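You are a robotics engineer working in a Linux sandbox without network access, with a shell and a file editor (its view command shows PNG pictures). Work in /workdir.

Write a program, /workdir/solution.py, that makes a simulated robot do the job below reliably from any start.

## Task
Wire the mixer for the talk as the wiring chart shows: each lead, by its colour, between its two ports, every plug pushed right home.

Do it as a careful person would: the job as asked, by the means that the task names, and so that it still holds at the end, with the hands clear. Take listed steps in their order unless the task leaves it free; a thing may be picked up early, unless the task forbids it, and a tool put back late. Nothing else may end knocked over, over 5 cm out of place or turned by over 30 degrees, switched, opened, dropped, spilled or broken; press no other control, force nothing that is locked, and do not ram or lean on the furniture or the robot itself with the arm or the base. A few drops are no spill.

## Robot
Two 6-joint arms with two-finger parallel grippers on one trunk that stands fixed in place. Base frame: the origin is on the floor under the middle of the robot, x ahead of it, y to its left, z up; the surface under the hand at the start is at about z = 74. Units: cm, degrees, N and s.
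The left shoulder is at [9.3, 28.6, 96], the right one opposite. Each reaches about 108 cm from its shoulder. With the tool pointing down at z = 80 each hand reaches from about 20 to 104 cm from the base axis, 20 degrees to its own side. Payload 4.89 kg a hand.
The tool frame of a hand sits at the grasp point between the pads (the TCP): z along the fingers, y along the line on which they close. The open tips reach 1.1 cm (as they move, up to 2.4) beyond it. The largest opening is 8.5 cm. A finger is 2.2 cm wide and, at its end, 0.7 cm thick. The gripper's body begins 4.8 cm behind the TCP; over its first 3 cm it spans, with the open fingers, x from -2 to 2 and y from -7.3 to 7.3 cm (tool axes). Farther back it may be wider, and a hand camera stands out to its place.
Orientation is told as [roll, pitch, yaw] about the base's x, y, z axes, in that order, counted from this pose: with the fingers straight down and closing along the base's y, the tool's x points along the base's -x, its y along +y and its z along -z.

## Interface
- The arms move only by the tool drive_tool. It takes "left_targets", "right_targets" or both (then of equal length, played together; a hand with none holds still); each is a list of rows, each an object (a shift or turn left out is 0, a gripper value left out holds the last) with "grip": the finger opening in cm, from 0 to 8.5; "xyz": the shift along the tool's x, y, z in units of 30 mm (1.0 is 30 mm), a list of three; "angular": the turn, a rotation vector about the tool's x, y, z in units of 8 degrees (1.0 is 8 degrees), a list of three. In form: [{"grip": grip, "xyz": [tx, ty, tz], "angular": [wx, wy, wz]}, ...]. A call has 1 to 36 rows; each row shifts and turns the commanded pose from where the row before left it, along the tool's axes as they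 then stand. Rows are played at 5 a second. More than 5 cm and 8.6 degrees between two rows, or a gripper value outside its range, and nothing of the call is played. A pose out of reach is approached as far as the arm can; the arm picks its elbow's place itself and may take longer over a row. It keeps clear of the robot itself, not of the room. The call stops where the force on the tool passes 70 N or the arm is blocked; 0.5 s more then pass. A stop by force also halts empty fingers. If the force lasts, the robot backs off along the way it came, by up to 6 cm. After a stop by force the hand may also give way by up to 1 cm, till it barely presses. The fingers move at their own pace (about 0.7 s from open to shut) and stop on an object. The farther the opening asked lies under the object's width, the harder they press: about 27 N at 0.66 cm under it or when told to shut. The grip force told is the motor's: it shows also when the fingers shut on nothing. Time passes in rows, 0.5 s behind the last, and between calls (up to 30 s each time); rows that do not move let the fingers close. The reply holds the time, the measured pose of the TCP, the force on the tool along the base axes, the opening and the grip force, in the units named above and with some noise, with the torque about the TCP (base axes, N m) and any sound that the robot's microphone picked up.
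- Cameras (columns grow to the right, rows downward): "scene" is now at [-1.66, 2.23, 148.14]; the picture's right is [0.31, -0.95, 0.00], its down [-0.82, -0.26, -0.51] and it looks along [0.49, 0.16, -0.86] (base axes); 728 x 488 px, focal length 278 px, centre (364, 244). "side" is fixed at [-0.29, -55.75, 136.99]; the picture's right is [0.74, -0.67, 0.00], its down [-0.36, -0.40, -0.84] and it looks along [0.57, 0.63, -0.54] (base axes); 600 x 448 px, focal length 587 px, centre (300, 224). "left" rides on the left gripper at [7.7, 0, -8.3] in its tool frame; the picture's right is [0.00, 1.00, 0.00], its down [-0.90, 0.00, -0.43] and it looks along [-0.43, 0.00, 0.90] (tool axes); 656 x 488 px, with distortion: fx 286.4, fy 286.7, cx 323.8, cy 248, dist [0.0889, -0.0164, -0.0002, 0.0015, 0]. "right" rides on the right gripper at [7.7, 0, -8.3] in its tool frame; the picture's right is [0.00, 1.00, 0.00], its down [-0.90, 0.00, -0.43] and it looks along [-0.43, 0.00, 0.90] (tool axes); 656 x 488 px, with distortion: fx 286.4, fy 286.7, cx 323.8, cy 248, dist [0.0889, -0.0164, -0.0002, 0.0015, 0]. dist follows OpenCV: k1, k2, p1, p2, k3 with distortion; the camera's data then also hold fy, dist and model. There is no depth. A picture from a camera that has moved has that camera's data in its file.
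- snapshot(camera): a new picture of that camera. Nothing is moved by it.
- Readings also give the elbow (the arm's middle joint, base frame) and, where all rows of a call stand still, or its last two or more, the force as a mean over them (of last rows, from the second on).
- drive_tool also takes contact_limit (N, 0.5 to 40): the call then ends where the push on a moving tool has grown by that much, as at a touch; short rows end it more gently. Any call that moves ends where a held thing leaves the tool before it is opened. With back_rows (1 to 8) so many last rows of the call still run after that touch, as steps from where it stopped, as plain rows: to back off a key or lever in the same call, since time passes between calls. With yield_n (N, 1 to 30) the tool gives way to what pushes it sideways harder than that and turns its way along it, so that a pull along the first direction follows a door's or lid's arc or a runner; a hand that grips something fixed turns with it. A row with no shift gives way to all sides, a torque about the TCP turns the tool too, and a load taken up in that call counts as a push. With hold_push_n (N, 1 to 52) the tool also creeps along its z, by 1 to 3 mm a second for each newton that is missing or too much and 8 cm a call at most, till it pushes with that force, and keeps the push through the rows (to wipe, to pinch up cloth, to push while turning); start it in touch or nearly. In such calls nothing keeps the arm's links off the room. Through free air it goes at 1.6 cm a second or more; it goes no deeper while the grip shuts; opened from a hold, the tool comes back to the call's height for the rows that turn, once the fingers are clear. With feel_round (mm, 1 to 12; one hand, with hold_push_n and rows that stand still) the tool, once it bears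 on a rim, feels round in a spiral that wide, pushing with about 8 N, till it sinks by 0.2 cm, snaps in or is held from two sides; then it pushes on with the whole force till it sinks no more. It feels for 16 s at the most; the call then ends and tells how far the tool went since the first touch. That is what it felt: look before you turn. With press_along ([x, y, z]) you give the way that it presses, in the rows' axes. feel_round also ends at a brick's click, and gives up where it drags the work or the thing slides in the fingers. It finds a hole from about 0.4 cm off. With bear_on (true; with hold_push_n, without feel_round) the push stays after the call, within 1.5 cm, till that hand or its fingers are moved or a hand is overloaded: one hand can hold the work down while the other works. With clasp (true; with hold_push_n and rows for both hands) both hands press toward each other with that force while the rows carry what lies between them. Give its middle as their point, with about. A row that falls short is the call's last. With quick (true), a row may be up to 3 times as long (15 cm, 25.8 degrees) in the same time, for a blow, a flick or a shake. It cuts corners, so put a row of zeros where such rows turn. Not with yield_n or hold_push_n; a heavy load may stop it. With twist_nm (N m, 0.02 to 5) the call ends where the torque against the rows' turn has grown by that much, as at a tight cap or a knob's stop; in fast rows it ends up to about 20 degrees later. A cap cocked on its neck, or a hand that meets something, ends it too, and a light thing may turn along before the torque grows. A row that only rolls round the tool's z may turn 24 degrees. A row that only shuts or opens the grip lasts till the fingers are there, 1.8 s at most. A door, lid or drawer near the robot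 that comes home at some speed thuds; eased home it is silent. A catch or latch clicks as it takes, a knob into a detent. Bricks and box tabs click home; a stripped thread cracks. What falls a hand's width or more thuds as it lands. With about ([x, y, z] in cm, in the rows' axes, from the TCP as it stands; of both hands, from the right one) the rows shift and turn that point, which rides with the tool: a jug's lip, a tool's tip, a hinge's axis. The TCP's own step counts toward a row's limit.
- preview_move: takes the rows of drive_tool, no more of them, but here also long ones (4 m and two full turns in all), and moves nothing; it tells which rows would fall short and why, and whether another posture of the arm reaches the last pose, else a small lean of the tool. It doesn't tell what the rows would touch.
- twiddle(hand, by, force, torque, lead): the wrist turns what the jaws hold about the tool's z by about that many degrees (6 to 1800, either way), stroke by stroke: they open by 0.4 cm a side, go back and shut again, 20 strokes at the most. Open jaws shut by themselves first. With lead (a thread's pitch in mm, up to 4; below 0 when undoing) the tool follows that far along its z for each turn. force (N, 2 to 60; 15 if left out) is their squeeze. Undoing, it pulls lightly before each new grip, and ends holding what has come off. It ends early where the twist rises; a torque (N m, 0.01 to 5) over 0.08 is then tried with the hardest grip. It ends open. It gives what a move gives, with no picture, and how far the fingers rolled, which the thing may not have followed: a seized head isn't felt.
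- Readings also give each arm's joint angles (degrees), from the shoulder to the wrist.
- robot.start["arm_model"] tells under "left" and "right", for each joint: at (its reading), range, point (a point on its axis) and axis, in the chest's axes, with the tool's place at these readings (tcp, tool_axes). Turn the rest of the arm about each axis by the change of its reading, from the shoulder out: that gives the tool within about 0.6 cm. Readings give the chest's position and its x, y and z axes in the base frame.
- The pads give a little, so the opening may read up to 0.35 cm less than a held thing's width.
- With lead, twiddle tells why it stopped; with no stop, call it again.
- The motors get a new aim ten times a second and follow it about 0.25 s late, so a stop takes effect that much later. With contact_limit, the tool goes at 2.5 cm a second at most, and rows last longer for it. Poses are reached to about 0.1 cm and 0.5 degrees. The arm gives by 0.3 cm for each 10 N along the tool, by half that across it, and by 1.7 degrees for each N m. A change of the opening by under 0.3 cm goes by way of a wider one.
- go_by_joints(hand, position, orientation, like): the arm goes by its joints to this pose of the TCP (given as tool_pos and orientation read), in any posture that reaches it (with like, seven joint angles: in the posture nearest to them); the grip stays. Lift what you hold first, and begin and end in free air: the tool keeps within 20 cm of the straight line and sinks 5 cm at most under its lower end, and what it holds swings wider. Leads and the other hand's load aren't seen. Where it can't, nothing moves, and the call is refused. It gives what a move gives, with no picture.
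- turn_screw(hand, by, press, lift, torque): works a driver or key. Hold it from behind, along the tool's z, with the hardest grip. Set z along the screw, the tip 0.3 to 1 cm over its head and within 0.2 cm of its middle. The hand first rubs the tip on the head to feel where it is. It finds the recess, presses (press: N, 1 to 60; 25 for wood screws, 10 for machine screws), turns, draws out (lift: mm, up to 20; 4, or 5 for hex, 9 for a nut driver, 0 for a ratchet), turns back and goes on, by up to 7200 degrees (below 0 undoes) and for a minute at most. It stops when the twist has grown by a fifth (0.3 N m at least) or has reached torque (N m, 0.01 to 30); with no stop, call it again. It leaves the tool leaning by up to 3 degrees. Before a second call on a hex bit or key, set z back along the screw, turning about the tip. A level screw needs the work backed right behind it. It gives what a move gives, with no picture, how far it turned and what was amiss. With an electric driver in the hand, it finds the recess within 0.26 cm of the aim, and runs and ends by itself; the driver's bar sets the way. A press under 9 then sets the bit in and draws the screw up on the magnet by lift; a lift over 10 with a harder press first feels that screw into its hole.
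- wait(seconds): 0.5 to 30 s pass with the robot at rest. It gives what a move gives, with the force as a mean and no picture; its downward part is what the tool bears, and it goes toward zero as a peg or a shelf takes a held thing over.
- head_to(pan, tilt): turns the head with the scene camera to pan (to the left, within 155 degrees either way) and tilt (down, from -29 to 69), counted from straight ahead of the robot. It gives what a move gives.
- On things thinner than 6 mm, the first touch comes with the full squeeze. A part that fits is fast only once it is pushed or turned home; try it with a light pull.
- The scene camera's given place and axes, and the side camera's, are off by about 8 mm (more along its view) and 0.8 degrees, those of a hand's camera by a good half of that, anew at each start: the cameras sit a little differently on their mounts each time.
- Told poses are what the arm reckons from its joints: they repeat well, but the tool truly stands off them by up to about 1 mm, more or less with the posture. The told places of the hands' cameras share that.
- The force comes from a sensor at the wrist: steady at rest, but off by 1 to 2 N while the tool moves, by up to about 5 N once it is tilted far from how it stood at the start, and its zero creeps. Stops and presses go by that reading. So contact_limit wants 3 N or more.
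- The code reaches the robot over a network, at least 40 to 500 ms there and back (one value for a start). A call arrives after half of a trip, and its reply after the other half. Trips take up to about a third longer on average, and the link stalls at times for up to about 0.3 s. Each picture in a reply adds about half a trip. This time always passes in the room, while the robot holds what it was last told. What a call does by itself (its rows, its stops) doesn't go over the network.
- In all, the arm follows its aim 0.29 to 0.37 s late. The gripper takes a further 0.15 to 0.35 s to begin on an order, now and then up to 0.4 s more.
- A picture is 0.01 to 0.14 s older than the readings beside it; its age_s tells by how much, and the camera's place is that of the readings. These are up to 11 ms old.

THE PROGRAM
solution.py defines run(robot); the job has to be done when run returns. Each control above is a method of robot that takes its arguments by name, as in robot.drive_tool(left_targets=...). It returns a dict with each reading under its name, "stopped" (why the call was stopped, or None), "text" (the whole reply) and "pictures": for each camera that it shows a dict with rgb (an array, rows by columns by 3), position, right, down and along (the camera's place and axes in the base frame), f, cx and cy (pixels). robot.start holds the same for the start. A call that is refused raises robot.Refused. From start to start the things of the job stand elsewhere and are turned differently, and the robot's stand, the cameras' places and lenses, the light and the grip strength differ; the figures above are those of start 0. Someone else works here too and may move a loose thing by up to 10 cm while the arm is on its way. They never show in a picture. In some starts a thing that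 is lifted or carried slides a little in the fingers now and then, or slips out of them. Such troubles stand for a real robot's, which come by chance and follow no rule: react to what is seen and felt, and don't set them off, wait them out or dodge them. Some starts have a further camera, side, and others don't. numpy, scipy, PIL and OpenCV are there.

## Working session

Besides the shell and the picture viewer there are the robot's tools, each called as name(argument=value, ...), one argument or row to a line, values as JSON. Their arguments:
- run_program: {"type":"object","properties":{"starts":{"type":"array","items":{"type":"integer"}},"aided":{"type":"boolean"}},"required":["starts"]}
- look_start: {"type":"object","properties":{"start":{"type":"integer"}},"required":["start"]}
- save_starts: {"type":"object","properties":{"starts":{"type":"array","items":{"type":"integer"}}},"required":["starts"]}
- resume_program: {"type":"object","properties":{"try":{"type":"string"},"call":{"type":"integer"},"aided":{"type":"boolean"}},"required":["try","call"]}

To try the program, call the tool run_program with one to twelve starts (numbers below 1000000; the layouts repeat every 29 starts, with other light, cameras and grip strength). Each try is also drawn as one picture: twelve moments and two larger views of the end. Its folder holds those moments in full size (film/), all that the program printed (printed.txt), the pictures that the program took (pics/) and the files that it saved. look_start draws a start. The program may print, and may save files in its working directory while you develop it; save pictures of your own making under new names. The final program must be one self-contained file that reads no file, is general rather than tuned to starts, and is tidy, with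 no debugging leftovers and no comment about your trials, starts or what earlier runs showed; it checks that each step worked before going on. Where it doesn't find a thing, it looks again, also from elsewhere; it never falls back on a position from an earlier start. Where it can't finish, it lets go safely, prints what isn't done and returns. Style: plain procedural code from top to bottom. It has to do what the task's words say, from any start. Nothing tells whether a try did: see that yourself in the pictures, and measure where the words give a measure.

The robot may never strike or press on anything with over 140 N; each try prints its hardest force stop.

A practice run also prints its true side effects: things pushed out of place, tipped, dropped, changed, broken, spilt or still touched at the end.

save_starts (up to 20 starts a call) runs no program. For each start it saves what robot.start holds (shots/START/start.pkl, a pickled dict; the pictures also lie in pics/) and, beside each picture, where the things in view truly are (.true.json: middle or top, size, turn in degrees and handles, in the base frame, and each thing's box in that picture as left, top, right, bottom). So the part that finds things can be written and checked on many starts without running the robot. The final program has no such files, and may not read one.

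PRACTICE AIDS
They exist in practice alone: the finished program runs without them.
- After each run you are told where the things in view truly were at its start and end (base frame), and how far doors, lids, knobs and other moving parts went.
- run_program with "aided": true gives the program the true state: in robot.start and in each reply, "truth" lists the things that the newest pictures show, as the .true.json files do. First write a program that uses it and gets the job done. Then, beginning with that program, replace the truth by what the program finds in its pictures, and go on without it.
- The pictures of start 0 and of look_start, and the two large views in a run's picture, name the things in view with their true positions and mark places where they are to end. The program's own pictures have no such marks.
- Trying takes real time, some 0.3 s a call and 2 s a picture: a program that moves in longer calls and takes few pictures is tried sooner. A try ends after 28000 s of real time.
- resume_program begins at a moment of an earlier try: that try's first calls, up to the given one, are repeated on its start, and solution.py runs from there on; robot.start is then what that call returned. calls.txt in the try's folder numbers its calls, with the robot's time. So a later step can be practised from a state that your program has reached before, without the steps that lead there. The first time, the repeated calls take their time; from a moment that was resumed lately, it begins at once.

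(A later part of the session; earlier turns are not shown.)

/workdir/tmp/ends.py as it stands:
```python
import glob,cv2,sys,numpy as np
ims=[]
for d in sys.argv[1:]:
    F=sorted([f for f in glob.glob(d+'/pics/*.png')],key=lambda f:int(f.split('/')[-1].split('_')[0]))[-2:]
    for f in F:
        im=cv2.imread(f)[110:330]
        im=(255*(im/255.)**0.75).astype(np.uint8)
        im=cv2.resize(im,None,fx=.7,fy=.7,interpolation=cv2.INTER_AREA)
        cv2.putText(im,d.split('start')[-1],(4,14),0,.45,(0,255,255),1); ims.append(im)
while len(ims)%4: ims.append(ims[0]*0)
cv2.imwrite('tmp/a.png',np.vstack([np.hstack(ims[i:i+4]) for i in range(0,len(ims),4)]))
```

run_program(
  starts=[116013,145013,174013,203002,580007,580009,580015,580018,580021,580023,580025,580027],
)

```text
start 116013: the program ran to its end; ended at 5550 s after 3335 calls; force stops 0; side effects: none; picture: runs/043_start116013/film.png
truly, at the start (base frame, cm): yellow lead middle [62.0, 14.2, 74.2]; yellow plug middle [66.8, 40.1, 74.6], turned 8.0 degrees; yellow plug middle [57.0, -11.7, 74.6], turned 164.0 degrees; red lead middle [34.9, -0.2, 74.3]; red plug middle [32.5, 27.1, 74.7], turned -142.0 degrees; red plug middle [37.3, -27.5, 74.7], turned -68.0 degrees; blue lead middle [53.1, -8.8, 74.3]; blue plug middle [52.1, 18.6, 74.7], turned -153.0 degrees; blue plug middle [53.9, -36.1, 74.7], turned -8.0 degrees; green lead middle [43.1, -7.7, 74.3]; green plug middle [43.5, 19.7, 74.7], turned -170.0 degrees; green plug middle [42.6, -35.1, 74.7], turned -173.0 degrees; white lead middle [49.8, 5.8, 74.3]; white plug middle [47.3, 32.2, 74.6], turned -178.0 degrees; white plug middle [49.5, -20.6, 74.6], turned 4.0 degrees; guest microphone middle [63.2, 17.2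, 84.7], turned -88.0 degrees
truly, at the end (base frame, cm): yellow lead middle [55.6, 7.4, 75.1]; yellow plug middle [45.5, 7.9, 74.6], turned -90.0 degrees; yellow plug middle [58.9, -11.9, 74.6], turned 169.0 degrees; red lead middle [46.8, 15.5, 75.7]; red plug middle [60.5, 28.4, 78.3], turned -99.0 degrees; red plug middle [60.2, 2.8, 78.3], turned -97.0 degrees; blue lead middle [46.4, -1.6, 75.8]; blue plug middle [57.4, 12.0, 78.4], turned -164.0 degrees; blue plug middle [59.9, -1.7, 78.3], turned -96.0 degrees; green lead middle [45.2, -14.7, 76.0]; green plug middle [59.7, -6.2, 78.3], turned 87.0 degrees; green plug middle [59.4, -22.7, 78.3], turned 114.0 degrees; white lead middle [45.7, -24.9, 76.3]; white plug middle [58.7, -10.7, 78.3], turned 88.0 degrees; white plug middle [57.5, -36.5, 78.3], turned -108.0 degrees; label middle [49.8, -80.0, 81.5], turned -90.0 degrees
on something at the yellow plug
yellow lead: the yellow plug is not to be seen from close by
yellow lead: the fingers did not shut on the yellow lead alone
yellow lead: the yellow plug is not to be seen from close by
yellow lead: the fingers came down on something at the yellow plug
yellow lead: the yellow lead is caught
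yellow lead: the yellow lead is caught
yellow lead: the yellow lead is caught
yellow lead: the yellow lead is caught
yellow lead: the yellow plug and its cable lie out of reach of the fingers
yellow lead: the yellow lead is caught
yellow lead: the yellow plug is not to be seen from close by
yellow lead: the fingers came down on something at the yellow plug
yellow lead: the yellow plug is not to be seen from close by
yellow lead: the fingers came down on something at the yellow plug
yellow lead: the yellow plug is not to be seen from close by
yellow lead: the fingers came down on something at the yellow plug
yellow lead: the yellow lead is caught
yellow lead: the yellow lead is caught
yellow lead: the yellow lead is caught
yellow lead: the fingers came down on something at the yellow plug
yellow lead: the yellow lead is caught
yellow lead: the yellow lead is caught
yellow lead: the yellow plug is not to be seen from close by
yellow lead: the fingers came down on something at the yellow plug
yellow lead: the yellow plug is not to be seen from close by
yellow lead: the yellow plug is not to be seen from close by
yellow lead: the yellow plug and its cable lie out of reach of the fingers
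yellow lead: the yellow plug is not to be seen from close by
yellow lead: the yellow plug is not to be seen from close by
yellow lead: the yellow plug and its cable lie out of reach of the fingers
yellow lead: the yellow lead is caught
yellow lead: the yellow plug and its cable lie out of reach of the fingers
yellow lead: the yellow lead is caught
yellow lead: the yellow plug and its cable lie out of reach of the fingers
yellow lead: the yellow plug is not to be seen from close by
yellow lead: the fingers came down on something at the yellow plug
yellow lead: the yellow plug is not to be seen from close by
yellow lead: the fingers came down on something at the yellow plug
yellow lead: the yellow plug is not to be seen from close by
yellow lead: the fingers came down on something at the yellow plug
Not done: the yellow lead is not in the battery pack.
Not done: the yellow lead is not in DC IN of the mixer.
Not done: the blue lead is not in the guest microphone.

start 145013: the program ran to its end; ended at 4032 s after 2248 calls; force stops 0; side effects: none; picture: runs/043_start145013/film.png
truly, at the start (base frame, cm): yellow lead middle [62.0, 14.2, 74.2]; yellow plug middle [66.8, 40.1, 74.6], turned 8.0 degrees; yellow plug middle [57.0, -11.7, 74.6], turned 164.0 degrees; red lead middle [34.9, -0.2, 74.3]; red plug middle [32.5, 27.1, 74.7], turned -142.0 degrees; red plug middle [37.3, -27.5, 74.7], turned -68.0 degrees; blue lead middle [53.1, -8.8, 74.3]; blue plug middle [52.1, 18.6, 74.7], turned -153.0 degrees; blue plug middle [53.9, -36.1, 74.7], turned -8.0 degrees; green lead middle [43.1, -7.7, 74.3]; green plug middle [43.5, 19.7, 74.7], turned -170.0 degrees; green plug middle [42.6, -35.1, 74.7], turned -173.0 degrees; white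 lead middle [49.8, 5.8, 74.3]; white plug middle [47.3, 32.2, 74.6], turned -178.0 degrees; white plug middle [49.5, -20.6, 74.6], turned 4.0 degrees; guest microphone middle [63.2, 17.2, 84.7], turned -88.0 degrees
truly, at the end (base frame, cm): yellow lead middle [56.2, 7.2, 74.6]; yellow plug middle [47.2, 9.5, 74.6], turned -50.0 degrees; yellow plug middle [54.4, -11.1, 74.6], turned -13.0 degrees; red lead middle [46.7, 16.4, 75.8]; red plug middle [60.3, 28.7, 78.3], turned 80.0 degrees; red plug middle [60.1, 2.8, 78.3], turned -93.0 degrees; blue lead middle [53.0, -1.9, 76.2]; blue plug middle [58.2, 11.9, 78.4], turned -163.0 degrees; blue plug middle [59.9, -1.7, 78.3], turned -97.0 degrees; green lead middle [45.2, -13.5, 76.4]; green plug middle [59.6, -6.2, 78.3], turned -91.0 degrees; green plug middle [59.8, -22.7, 78.3], turned -107.0 degrees; white lead middle [45.6, -25.3, 76.2]; white plug middle [58.6, -10.7, 78.3], turned 88.0 degrees; white plug middle [57.2, -36.6, 78.3], turned -107.0 degrees; label middle [49.8, -80.0, 81.5], turned -90.0 degrees
came down on something at the yellow plug
yellow lead: the yellow plug does not lie where it can be taken
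yellow lead: the fingers did not shut on the yellow lead alone
yellow lead: the yellow lead is caught
yellow lead: the yellow plug and its cable lie out of reach of the fingers
yellow lead: the yellow lead is caught
yellow lead: the yellow plug and its cable lie out of reach of the fingers
yellow lead: the yellow lead is caught
yellow lead: the yellow plug and its cable lie out of reach of the fingers
yellow lead: the yellow plug does not lie where it can be taken
yellow lead: the fingers came down on something at the yellow plug
yellow lead: the yellow plug does not lie where it can be taken
yellow lead: the fingers came down on something at the yellow plug
yellow lead: the yellow plug does not lie where it can be taken
yellow lead: the fingers came down on something at the yellow plug
yellow lead: the yellow lead is caught
yellow lead: the yellow plug and its cable lie out of reach of the fingers
yellow lead: the yellow lead is caught
yellow lead: the yellow plug and its cable lie out of reach of the fingers
yellow lead: the yellow lead is caught
yellow lead: the yellow plug and its cable lie out of reach of the fingers
yellow lead: the yellow plug does not lie where it can be taken
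yellow lead: the fingers came down on something at the yellow plug
yellow lead: the yellow plug does not lie where it can be taken
yellow lead: the fingers did not shut on the yellow lead alone
yellow lead: the yellow plug does not lie where it can be taken
yellow lead: the fingers came down on something at the yellow plug
yellow lead: the yellow lead is caught
yellow lead: the yellow lead is caught
yellow lead: the yellow lead is caught
yellow lead: the yellow plug and its cable lie out of reach of the fingers
yellow lead: the yellow lead is caught
yellow lead: the yellow plug and its cable lie out of reach of the fingers
yellow lead: the yellow plug does not lie where it can be taken
yellow lead: the fingers came down on something at the yellow plug
yellow lead: the yellow plug does not lie where it can be taken
yellow lead: the fingers came down on something at the yellow plug
yellow lead: the yellow plug does not lie where it can be taken
yellow lead: the fingers came down on something at the yellow plug
Not done: the yellow lead is not in the battery pack.
Not done: the yellow lead is not in DC IN of the mixer.
Not done: the blue lead is not in the guest microphone.

start 174013: the program ran to its end; ended at 1348 s after 797 calls; force stops 0; side effects: none; picture: runs/043_start174013/film.png
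truly, at the start (base frame, cm): yellow lead middle [62.0, 14.2, 74.2]; yellow plug middle [66.8, 40.1, 74.6], turned 8.0 degrees; yellow plug middle [57.0, -11.7, 74.6], turned 164.0 degrees; red lead middle [34.9, -0.2, 74.3]; red plug middle [32.5, 27.1, 74.7], turned -142.0 degrees; red plug middle [37.3, -27.5, 74.7], turned -68.0 degrees; blue lead middle [53.1, -8.8, 74.3]; blue plug middle [52.1, 18.6, 74.7], turned -153.0 degrees; blue plug middle [53.9, -36.1, 74.7], turned -8.0 degrees; green lead middle [43.1, -7.7, 74.3]; green plug middle [43.5, 19.7, 74.7], turned -170.0 degrees; green plug middle [42.6, -35.1, 74.7], turned -173.0 degrees; white lead middle [49.8, 5.8, 74.3]; white plug middle [47.3, 32.2, 74.6], turned -178.0 degrees; white plug middle [49.5, -20.6, 74.6], turned 4.0 degrees; headphone amplifier middle [63.4, -22.7, 78.5], turned -91.0 degrees
truly, at the end (base frame, cm): yellow lead middle [52.8, 22.5, 77.4]; yellow plug middle [49.2, 36.7, 78.3], turned -78.0 degrees; yellow plug middle [59.2, 7.4, 78.2], turned -94.0 degrees; red lead middle [46.3, 16.8, 76.0]; red plug middle [59.8, 28.7, 78.3], turned 70.0 degrees; red plug middle [59.9, 2.8, 78.3], turned -93.0 degrees; blue lead middle [44.8, 5.6, 75.6]; blue plug middle [57.4, 17.3, 78.3], turned -21.0 degrees; blue plug middle [59.7, -1.7, 78.3], turned -93.0 degrees; green lead middle [44.1, -13.6, 76.9]; green plug middle [59.5, -6.2, 78.3], turned 87.0 degrees; green plug middle [57.8, -22.6, 78.3], turned 165.0 degrees; white lead middle [45.6, -25.8, 76.3]; white plug middle [58.4, -10.7, 78.3], turned 88.0 degrees; white plug middle [56.4, -36.5, 78.3], turned -161.0 degrees; label middle [49.8, -80.0, 81.5], turned -90.0 degrees
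yellow lead: the yellow lead is caught
All five leads are wired as the chart shows.

start 203002: the program ran to its end; ended at 1584 s after 816 calls; force stops 0; side effects: none; picture: runs/043_start203002/film.png
truly, at the start (base frame, cm): yellow lead middle [47.0, 1.4, 74.4]; yellow plug middle [41.8, 27.2, 74.6], turned -73.0 degrees; yellow plug middle [52.2, -24.2, 74.6], turned -68.0 degrees; red lead middle [39.9, 9.3, 74.3]; red plug middle [45.5, 36.2, 74.7], turned -179.0 degrees; red plug middle [34.4, -17.5, 74.7], turned 81.0 degrees; blue lead middle [56.5, 3.7, 74.3]; blue plug middle [56.0, 31.1, 74.7], turned -158.0 degrees; blue plug middle [56.8, -23.7, 74.7], turned -4.0 degrees; green lead middle [47.2, -9.1, 74.3]; green plug middle [42.7, 17.8, 74.7], turned 5.0 degrees; green plug middle [52.6, -35.9, 74.7], turned -179.0 degrees; white lead middle [44.7, -7.2, 74.3]; white plug middle [45.1, 19.1, 74.6], turned 174.0 degrees; white plug middle [48.5, -32.2, 74.6], turned 29.0 degrees; host microphone middle [63.7, 32.2, 84.6], turned -97.0 degrees
truly, at the end (base frame, cm): yellow lead middle [48.6, 20.2, 76.0]; yellow plug middle [55.0, 40.7, 78.2], turned -7.0 degrees; yellow plug middle [59.5, 12.0, 78.2], turned 109.0 degrees; red lead middle [45.9, 21.0, 75.8]; red plug middle [58.1, 32.9, 78.3], turned -165.0 degrees; red plug middle [60.5, 7.5, 78.3], turned -90.0 degrees; blue lead middle [49.3, 6.8, 75.4]; blue plug middle [59.6, 21.2, 78.3], turned 1.0 degrees; blue plug middle [60.5, 3.0, 78.3], turned 93.0 degrees; green lead middle [46.1, -10.2, 76.2]; green plug middle [60.4, -1.5, 78.3], turned 90.0 degrees; green plug middle [60.5, -17.0, 78.3], turned 90.0 degrees; white lead middle [46.2,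 -19.6, 76.3]; white plug middle [59.6, -6.0, 78.3], turned 90.0 degrees; white plug middle [58.2, -31.9, 78.3], turned -68.0 degrees; label middle [49.8, -75.0, 81.5], turned -90.0 degrees
blue lead: the blue plug does not lie where it can be taken
green lead: the green lead is caught
All five leads are wired as the chart shows.

start 580007: the program ran to its end; ended at 1188 s after 623 calls; force stops 0; side effects: none; picture: runs/043_start580007/film.png
truly, at the start (base frame, cm): yellow lead middle [45.4, 4.5, 74.3]; yellow plug middle [45.0, 30.9, 74.6], turned 176.0 degrees; yellow plug middle [45.6, -21.9, 74.6], turned 8.0 degrees; red lead middle [37.3, -6.9, 74.3]; red plug middle [32.2, 19.9, 74.7], turned -127.0 degrees; red plug middle [42.6, -33.7, 74.7], turned -106.0 degrees; blue lead middle [51.0, 5.5, 74.3]; blue plug middle [50.9, 32.9, 74.7], turned -159.0 degrees; blue plug middle [50.9, -21.9, 74.7], turned -5.0 degrees; green lead middle [37.2, 0.1, 74.3]; green plug middle [37.9, 26.4, 74.7], turned -143.0 degrees; green plug middle [34.1, -25.8, 74.7], turned -163.0 degrees; white lead middle [42.2, 1.8, 74.3]; white plug middle [41.8, 28.4, 74.6], turned -177.0 degrees; white plug middle [42.5, -24.8, 74.6], turned -176.0 degrees; headphone amplifier middle [58.9, -15.8, 78.5], turned -89.0 degrees
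truly, at the end (base frame, cm): yellow lead middle [40.1, 25.0, 75.8]; yellow plug middle [48.2, 43.3, 78.3], turned -59.0 degrees; yellow plug middle [54.4, 12.0, 78.3], turned -150.0 degrees; red lead middle [41.5, 20.4, 75.8]; red plug middle [54.7, 32.6, 78.3], turned -69.0 degrees; red plug middle [55.4, 7.5, 78.3], turned -168.0 degrees; blue lead middle [42.4, 9.0, 75.7]; blue plug middle [55.4, 22.2, 78.3], turned 1.0 degrees; blue plug middle [55.4, 3.0, 78.3], turned -133.0 degrees; green lead middle [39.9, -8.7, 76.1]; green plug middle [55.4, -1.5, 78.3], turned -90.0 degrees; green plug middle [53.5, -15.8, 78.3], turned 90.0 degrees; white lead middle [40.6, -18.9, 76.3]; white plug middle [54.6, -6.0, 78.3], turned 91.0 degrees; white plug middle [52.4, -29.7, 78.3], turned -131.0 degrees; label middle [44.8, -75.0, 81.5], turned -90.0 degrees
All five leads are wired as the chart shows.

start 580009: the program ran to its end; ended at 989 s after 625 calls; force stops 0; side effects: none; picture: runs/043_start580009/film.png
truly, at the start (base frame, cm): yellow lead middle [46.7, 9.9, 74.3]; yellow plug middle [47.0, 36.3, 74.6], turned 175.0 degrees; yellow plug middle [46.3, -16.5, 74.6], turned 7.0 degrees; red lead middle [29.6, 7.9, 74.3]; red plug middle [28.1, 35.2, 74.7], turned 7.0 degrees; red plug middle [31.8, -19.5, 74.7], turned 22.0 degrees; blue lead middle [48.8, -10.6, 74.3]; blue plug middle [51.2, 16.7, 74.7], turned -164.0 degrees; blue plug middle [46.3, -37.8, 74.7], turned -10.0 degrees; green lead middle [34.0, -3.6, 74.3]; green plug middle [38.6, 22.7, 74.7], turned -114.0 degrees; green plug middle [36.2, -30.7, 74.7], turned 170.0 degrees; white lead middle [37.6, -4.6, 74.2]; white plug middle [34.5, 21.8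, 74.6], turned 164.0 degrees; white plug middle [40.6, -31.1, 74.6], turned 139.0 degrees; host microphone middle [57.9, 26.8, 84.6], turned -92.0 degrees
truly, at the end (base frame, cm): yellow lead middle [41.3, 21.1, 75.9]; yellow plug middle [53.0, 36.2, 78.3], turned -28.0 degrees; yellow plug middle [53.9, 7.7, 78.3], turned -106.0 degrees; red lead middle [39.6, 15.4, 75.9]; red plug middle [52.3, 27.1, 78.3], turned -69.0 degrees; red plug middle [54.5, 3.1, 78.3], turned 179.0 degrees; blue lead middle [40.1, 5.7, 75.6]; blue plug middle [53.6, 16.6, 78.3], turned 50.0 degrees; blue plug middle [54.1, -1.3, 78.3], turned -95.0 degrees; green lead middle [39.7, -15.0, 76.0]; green plug middle [53.7, -5.8, 78.3], turned 84.0 degrees; green plug middle [53.9, -22.4, 78.3], turned 62.0 degrees; white lead middle [40.2, -22.2, 76.0]; white plug middle [52.5, -10.2, 78.3], turned -74.0 degrees; white plug middle [52.9, -36.0, 78.3], turned -169.0 degrees; label middle [44.8, -80.0, 81.5], turned -90.0 degrees
All five leads are wired as the chart shows.

start 580015: the program ran to its end; ended at 1672 s after 850 calls; force stops 0; side effects: none; picture: runs/043_start580015/film.png
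truly, at the start (base frame, cm): yellow lead middle [42.4, 11.6, 74.3]; yellow plug middle [41.5, 37.9, 74.6], turned 174.0 degrees; yellow plug middle [47.0, -14.1, 74.6], turned 10.0 degrees; red lead middle [30.4, 11.1, 74.3]; red plug middle [36.0, 37.6, 74.7], turned -163.0 degrees; red plug middle [24.6, -15.5, 74.7], turned -79.0 degrees; blue lead middle [43.1, -2.2, 74.3]; blue plug middle [45.2, 25.1, 74.7], turned 164.0 degrees; blue plug middle [41.0, -29.5, 74.7], turned -6.0 degrees; green lead middle [30.8, 9.5, 74.3]; green plug middle [31.1, 36.6, 74.7], turned 167.0 degrees; green plug middle [29.3, -17.6, 74.7], turned -12.0 degrees; white lead middle [33.0, -3.7, 74.3]; white plug middle [36.1, 22.7, 74.6], turned 168.0 degrees; white plug middle [29.7, -30.1, 74.6], turned 164.0 degrees; host microphone middle [54.6, 33.1, 84.6], turned -88.0 degrees
truly, at the end (base frame, cm): yellow lead middle [35.4, 25.7, 75.7]; yellow plug middle [45.5, 42.5, 78.2], turned -10.0 degrees; yellow plug middle [48.7, 12.7, 78.3], turned -125.0 degrees; red lead middle [36.6, 17.5, 75.6]; red plug middle [49.0, 32.8, 78.3], turned 10.0 degrees; red plug middle [49.7, 8.2, 78.3], turned 120.0 degrees; blue lead middle [36.5, 9.1, 75.8]; blue plug middle [47.8, 23.4, 78.3], turned 50.0 degrees; blue plug middle [49.7, 3.7, 78.3], turned 122.0 degrees; green lead middle [37.6, -4.4, 75.6]; green plug middle [49.6, -0.8, 78.3], turned 89.0 degrees; green plug middle [49.6, -14.9, 78.3], turned 113.0 degrees; white lead middle [35.4, -18.9, 76.5]; white plug middle [48.8, -5.3, 78.3], turned 90.0 degrees; white plug middle [47.5, -30.2, 78.3], turned -111.0 degrees; label middle [39.8, -75.0, 81.5], turned -90.0 degrees
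blue lead: the fingers did not shut on the blue lead alone
red lead: the fingers came down on something at the red plug
white lead: the fingers came down on something at the white plug
green lead: the fingers came down on something at the green plug
green lead: the fingers came down on something at the green plug
green lead: the green plug slipped out of the fingers
All five leads are wired as the chart shows.

start 580018: the program ran to its end; ended at 1040 s after 667 calls; force stops 0; side effects: none; picture: runs/043_start580018/film.png
truly, at the start (base frame, cm): yellow lead middle [51.2, 12.6, 74.3]; yellow plug middle [53.8, 38.9, 74.6], turned 170.0 degrees; yellow plug middle [48.5, -13.6, 74.6], turned 2.0 degrees; red lead middle [37.3, 15.6, 74.3]; red plug middle [34.1, 42.8, 74.7], turned 6.0 degrees; red plug middle [40.2, -11.6, 74.7], turned -83.0 degrees; blue lead middle [54.3, 2.3, 74.3]; blue plug middle [54.0, 29.7, 74.7], turned -158.0 degrees; blue plug middle [54.4, -25.1, 74.7], turned -4.0 degrees; green lead middle [39.4, 4.0, 74.3]; green plug middle [41.2, 31.3, 74.7], turned -156.0 degrees; green plug middle [37.3, -23.3, 74.7], turned -168.0 degrees; white lead middle [44.9, -6.2, 74.3]; white plug middle [44.9, 20.4, 74.6], turned -177.0 degrees; white plug middle [44.7, -32.8, 74.6], turned -174.0 degrees; host microphone middle [62.9, 32.8, 84.6], turned -87.0 degrees
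truly, at the end (base frame, cm): yellow lead middle [45.4, 26.9, 75.7]; yellow plug middle [56.4, 42.6, 78.3], turned -12.0 degrees; yellow plug middle [57.3, 11.9, 78.3], turned -89.0 degrees; red lead middle [44.2, 19.6, 76.0]; red plug middle [57.3, 32.4, 78.3], turned -56.0 degrees; red plug middle [58.5, 7.4, 78.3], turned -148.0 degrees; blue lead middle [44.9, 9.4, 75.8]; blue plug middle [58.9, 21.2, 78.3], turned 81.0 degrees; blue plug middle [58.6, 2.9, 78.3], turned -166.0 degrees; green lead middle [45.0, -10.5, 76.0]; green plug middle [58.8, -1.6, 78.3], turned -88.0 degrees; green plug middle [60.3, -17.4, 78.3], turned 24.0 degrees; white lead middle [46.0, -19.9, 76.2]; white plug middle [58.2, -6.1, 78.3], turned -88.0 degrees; white plug middle [59.5, -31.0, 78.3], turned -112.0 degrees; label middle [49.8, -75.0, 81.5], turned -90.0 degrees
blue lead: the blue plug does not lie where it can be taken
blue lead: the fingers came down on something at the blue plug
All five leads are wired as the chart shows.

start 580021: the program ran to its end; ended at 8657 s after 4358 calls; force stops 0; side effects: none; picture: runs/043_start580021/film.png
truly, at the start (base frame, cm): yellow lead middle [44.8, 10.5, 74.3]; yellow plug middle [44.7, 36.8, 74.6], turned 18.0 degrees; yellow plug middle [43.7, -15.8, 74.6], turned -3.0 degrees; red lead middle [33.1, -12.3, 74.3]; red plug middle [28.8, 14.8, 74.7], turned 0.0 degrees; red plug middle [37.2, -39.4, 74.7], turned -134.0 degrees; blue lead middle [42.0, -5.1, 74.3]; blue plug middle [40.2, 22.1, 74.7], turned -148.0 degrees; blue plug middle [41.0, -32.4, 74.7], turned -11.0 degrees; green lead middle [35.5, 9.1, 74.3]; green plug middle [35.1, 36.3, 74.7], turned -172.0 degrees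; green plug middle [35.7, -18.0, 74.7], turned -2.0 degrees; white lead middle [35.9, -4.7, 74.4]; white plug middle [36.0, 20.1, 74.6], turned 22.0 degrees; white plug middle [26.9, -28.9, 74.6], turned 169.0 degrees; video camera middle [53.9, -39.7, 80.3], turned -95.0 degrees
truly, at the end (base frame, cm): yellow lead middle [38.3, 14.5, 75.9]; yellow plug middle [48.7, 32.8, 78.2], turned -44.0 degrees; yellow plug middle [49.4, 6.4, 78.3], turned -92.0 degrees; red lead middle [36.1, 13.1, 76.1]; red plug middle [49.7, 26.5, 78.3], turned 38.0 degrees; red plug middle [50.3, 1.9, 78.3], turned 108.0 degrees; blue lead middle [35.0, 4.0, 75.6]; blue plug middle [47.5, 15.5, 78.3], turned 64.0 degrees; blue plug middle [50.2, -2.6, 78.3], turned -165.0 degrees; green lead middle [35.2, -14.1, 77.2]; green plug middle [50.1, -7.1, 78.3], turned 89.0 degrees; green plug middle [49.4, -21.8, 78.3], turned 153.0 degrees; white lead middle [19.1, 18.7, 3.1]; white plug middle [14.2, 6.2, 5.2], turned -160.0 degrees; white plug middle [16.4, 9.2, 5.2], turned 111.0 degrees; label middle [39.8, -80.0, 81.5], turned -90.0 degrees
of reach of the fingers
white lead: the white plug is not to be seen from close by
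white lead: the white plug and its cable lie out of reach of the fingers
white lead: the white plug is not to be seen from close by
white lead: the white plug and its cable lie out of reach of the fingers
yellow lead: the yellow plug does not lie where it can be taken
yellow lead: the fingers came down on something at the yellow plug
yellow lead: the fingers came down on something at the yellow plug
yellow lead: the yellow plug does not lie where it can be taken
yellow lead: the fingers came down on something at the yellow plug
yellow lead: the fingers came down on something at the yellow plug
white lead: the white plug is not to be seen from close by
white lead: the white plug and its cable lie out of reach of the fingers
white lead: the white plug is not to be seen from close by
white lead: the white plug and its cable lie out of reach of the fingers
white lead: the white plug is not to be seen from close by
white lead: the white plug and its cable lie out of reach of the fingers
white lead: the white plug is not to be seen from close by
white lead: the white plug and its cable lie out of reach of the fingers
white lead: the white plug is not to be seen from close by
white lead: the white plug and its cable lie out of reach of the fingers
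white lead: the white plug does not lie where it can be taken
white lead: the white plug and its cable lie out of reach of the fingers
yellow lead: the fingers did not shut on the yellow lead alone
yellow lead: the port of the yellow plug is not to be seen
white lead: the white plug is not to be seen from close by
white lead: the fingers came down on something at the white plug
white lead: the white plug does not lie where it can be taken
white lead: the white plug and its cable lie out of reach of the fingers
white lead: the white plug is not to be seen from close by
white lead: the white plug and its cable lie out of reach of the fingers
white lead: the white plug does not lie where it can be taken
white lead: the white plug and its cable lie out of reach of the fingers
white lead: the white plug is not to be seen from close by
white lead: the white plug and its cable lie out of reach of the fingers
white lead: the white plug is not to be seen from close by
white lead: the white plug and its cable lie out of reach of the fingers
Not done: the white lead is not in the video camera.
Not done: the white lead is not in CAMERA of the mixer.

start 580023: the program ran to its end; ended at 1195 s after 649 calls; force stops 0; side effects: none; picture: runs/043_start580023/film.png
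truly, at the start (base frame, cm): yellow lead middle [50.5, -1.0, 74.3]; yellow plug middle [50.7, 25.3, 74.6], turned -171.0 degrees; yellow plug middle [52.7, -27.2, 74.6], turned -30.0 degrees; red lead middle [38.9, -13.6, 74.3]; red plug middle [39.2, 13.8, 74.7], turned -147.0 degrees; red plug middle [38.6, -41.0, 74.7], turned -73.0 degrees; blue lead middle [52.3, -9.6, 74.3]; blue plug middle [54.5, 17.3, 74.7], turned -61.0 degrees; blue plug middle [50.1, -36.0, 74.7], turned -124.0 degrees; green lead middle [41.7, -2.7, 74.3]; green plug middle [40.0, 24.6, 74.7], turned -166.0 degrees; green plug middle [43.3, -30.1, 74.7], turned -168.0 degrees; white lead middle [44.9, -16.9, 74.3]; white plug middle [43.6, 9.7, 74.6], turned -174.0 degrees; white plug middle [45.9, -43.5, 74.6], turned -171.0 degrees; video camera middle [64.1, -44.3, 80.3], turned -91.0 degrees
truly, at the end (base frame, cm): yellow lead middle [45.3, 15.7, 75.9]; yellow plug middle [54.0, 33.0, 78.3], turned 34.0 degrees; yellow plug middle [59.4, 2.0, 78.3], turned -151.0 degrees; red lead middle [46.1, 9.9, 76.0]; red plug middle [59.3, 22.5, 78.3], turned 41.0 degrees; red plug middle [60.4, -2.5, 78.3], turned 175.0 degrees; blue lead middle [46.6, 4.6, 75.7]; blue plug middle [59.9, 11.2, 78.3], turned 60.0 degrees; blue plug middle [60.4, -7.0, 78.3], turned -160.0 degrees; green lead middle [45.9, -19.1, 75.8]; green plug middle [60.4, -11.5, 78.3], turned 12.0 degrees; green plug middle [60.3, -26.0, 78.3], turned 134.0 degrees; white lead middle [45.9, -29.1, 76.1]; white plug middle [59.6, -16.0, 78.3], turned -110.0 degrees; white plug middle [57.8, -41.4, 78.3], turned -91.0 degrees; label middle [49.8, -85.0, 81.5], turned -90.0 degrees
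All five leads are wired as the chart shows.

start 580025: the program ran to its end; ended at 1160 s after 667 calls; force stops 0; side effects: none; picture: runs/043_start580025/film.png
truly, at the start (base frame, cm): yellow lead middle [41.7, 11.1, 74.4]; yellow plug middle [39.9, 37.2, 74.6], turned 3.0 degrees; yellow plug middle [41.0, -14.9, 74.6], turned -1.0 degrees; red lead middle [25.5, 4.3, 74.3]; red plug middle [27.9, 31.6, 74.7], turned -152.0 degrees; red plug middle [23.0, -23.0, 74.7], turned -78.0 degrees; blue lead middle [45.1, 5.0, 74.3]; blue plug middle [44.5, 32.4, 74.7], turned -159.0 degrees; blue plug middle [45.5, -22.4, 74.7], turned -3.0 degrees; green lead middle [35.7, -3.2, 74.3]; green plug middle [32.8, 23.7, 74.7], turned -162.0 degrees; green plug middle [40.0, -29.8, 74.7], turned -13.0 degrees; white lead middle [39.5, -9.6, 74.3]; white plug middle [43.4, 16.5, 74.6], turned 140.0 degrees; white plug middle [34.7, -35.7, 74.6], turned 165.0 degrees; host microphone middle [55.8, 34.0, 84.6], turned -85.0 degrees
truly, at the end (base frame, cm): yellow lead middle [36.8, 27.7, 75.8]; yellow plug middle [49.0, 43.9, 78.2], turned -14.0 degrees; yellow plug middle [47.4, 12.8, 78.3], turned -106.0 degrees; red lead middle [35.7, 20.8, 75.9]; red plug middle [50.2, 33.5, 78.3], turned 58.0 degrees; red plug middle [48.4, 8.3, 78.3], turned 136.0 degrees; blue lead middle [35.3, 16.6, 75.9]; blue plug middle [48.7, 22.7, 78.3], turned 3.0 degrees; blue plug middle [48.5, 3.8, 78.3], turned 100.0 degrees; green lead middle [34.6, -9.0, 76.6]; green plug middle [48.6, -0.7, 78.3], turned 91.0 degrees; green plug middle [47.8, -16.4, 78.3], turned -171.0 degrees; white lead middle [35.5, -20.7, 76.2]; white plug middle [47.8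, -5.3, 78.3], turned -143.0 degrees; white plug middle [47.1, -30.9, 78.3], turned -125.0 degrees; label middle [39.8, -75.0, 81.5], turned -90.0 degrees
All five leads are wired as the chart shows.

start 580027: the program ran to its end; ended at 1094 s after 655 calls; force stops 0; side effects: none; picture: runs/043_start580027/film.png
truly, at the start (base frame, cm): yellow lead middle [47.0, 10.6, 74.3]; yellow plug middle [46.1, 36.9, 74.6], turned 180.0 degrees; yellow plug middle [47.7, -15.8, 74.6], turned -89.0 degrees; red lead middle [36.2, 9.1, 74.3]; red plug middle [31.7, 36.1, 74.7], turned -11.0 degrees; red plug middle [39.8, -17.8, 74.7], turned 179.0 degrees; blue lead middle [55.2, 8.0, 74.3]; blue plug middle [54.9, 35.4, 74.7], turned -158.0 degrees; blue plug middle [55.4, -19.4, 74.7], turned -4.0 degrees; green lead middle [37.8, 0.5, 74.3]; green plug middle [40.7, 27.7, 74.7], turned -157.0 degrees; green plug middle [34.7, -26.7, 74.7], turned -172.0 degrees; white lead middle [48.5, -2.7, 74.3]; white plug middle [52.6, 23.6, 74.6], turned 171.0 degrees; white plug middle [44.3, -29.0, 74.6], turned 141.0 degrees; host microphone middle [63.7, 32.3, 84.6], turned -86.0 degrees
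truly, at the end (base frame, cm): yellow lead middle [46.3, 25.5, 75.7]; yellow plug middle [57.5, 41.9, 78.2], turned -8.0 degrees; yellow plug middle [58.3, 11.4, 78.3], turned -171.0 degrees; red lead middle [45.0, 18.8, 75.9]; red plug middle [58.2, 31.9, 78.3], turned 87.0 degrees; red plug middle [59.3, 6.9, 78.3], turned -152.0 degrees; blue lead middle [45.9, 11.0, 75.7]; blue plug middle [60.4, 22.0, 78.3], turned 74.0 degrees; blue plug middle [59.2, 2.4, 78.3], turned -91.0 degrees; green lead middle [44.6, -10.4, 75.8]; green plug middle [59.1, -2.1, 78.3], turned 40.0 degrees; green plug middle [58.9, -18.1, 78.3], turned -127.0 degrees; white lead middle [45.9, -19.5, 76.4]; white plug middle [58.3, -6.6, 78.3], turned 89.0 degrees; white plug middle [59.3, -30.8, 78.3], turned -114.0 degrees; label middle [49.8, -75.0, 81.5], turned -90.0 degrees
All five leads are wired as the chart shows.
```

```bash
cd /workdir; md5sum solution.py; for s in 116013 145013 580021; do echo == $s; head -9 runs/043_start$s/printed.txt; done; timeout 60 python3 - <<'EOF'
import glob,cv2,numpy as np
rows=[]
for s,ns in ((116013,(138,183,201,260)),(145013,(138,183,201,260)),(174013,(138,183,201,260))):
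    F=[f for f in glob.glob(f'runs/043_start{s}/pics/*.png') if '/000_' not in f]
    num=lambda f:int(f.split('/')[-1].split('_')[0])
    row=[]
    for n in ns:
        f=min(F,key=lambda f:abs(num(f)-n)); im=cv2.resize(cv2.imread(f),(460,342))
        cv2.putText(im,f'{s} #{num(f)}',(4,16),0,.55,(0,255,255),1); row.append(im)
    rows.append(np.hstack(row))
cv2.imwrite('tmp/b.png',np.vstack(rows))
EOF
timeout 60 python3 tmp/ends.py runs/043_*
```

```text
a9101b284030752d0acdfeaed15771d9  solution.py
== 116013
yellow lead: the fingers did not shut on the yellow lead alone
yellow lead: the yellow plug slipped out of the fingers
yellow lead: the fingers came down on something at the yellow plug
yellow lead: the fingers came down on something at the yellow plug
yellow lead: the yellow lead is caught
yellow lead: the yellow lead is caught
yellow lead: the fingers came down on something at the yellow plug
yellow lead: the yellow plug does not lie where it can be taken
yellow lead: the yellow plug and its cable lie out of reach of the fingers
== 145013
yellow lead: the fingers came down on something at the yellow plug
yellow lead: the yellow lead is caught
yellow lead: the fingers came down on something at the yellow plug
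yellow lead: the fingers came down on something at the yellow plug
yellow lead: the yellow lead is caught
yellow lead: the yellow lead is caught
yellow lead: the yellow lead is caught
yellow lead: the yellow lead is caught
yellow lead: the fingers came down on something at the yellow plug
== 580021
red lead: the fingers came down on something at the red plug
white lead: the white lead is caught
white lead: the white plug does not lie where it can be taken
white lead: the white plug is not to be seen from close by
white lead: the white plug and its cable lie out of reach of the fingers
white lead: the white plug is not to be seen from close by
white lead: the white plug and its cable lie out of reach of the fingers
white lead: the white plug does not lie where it can be taken
white lead: the white plug and its cable lie out of reach of the fingers
```

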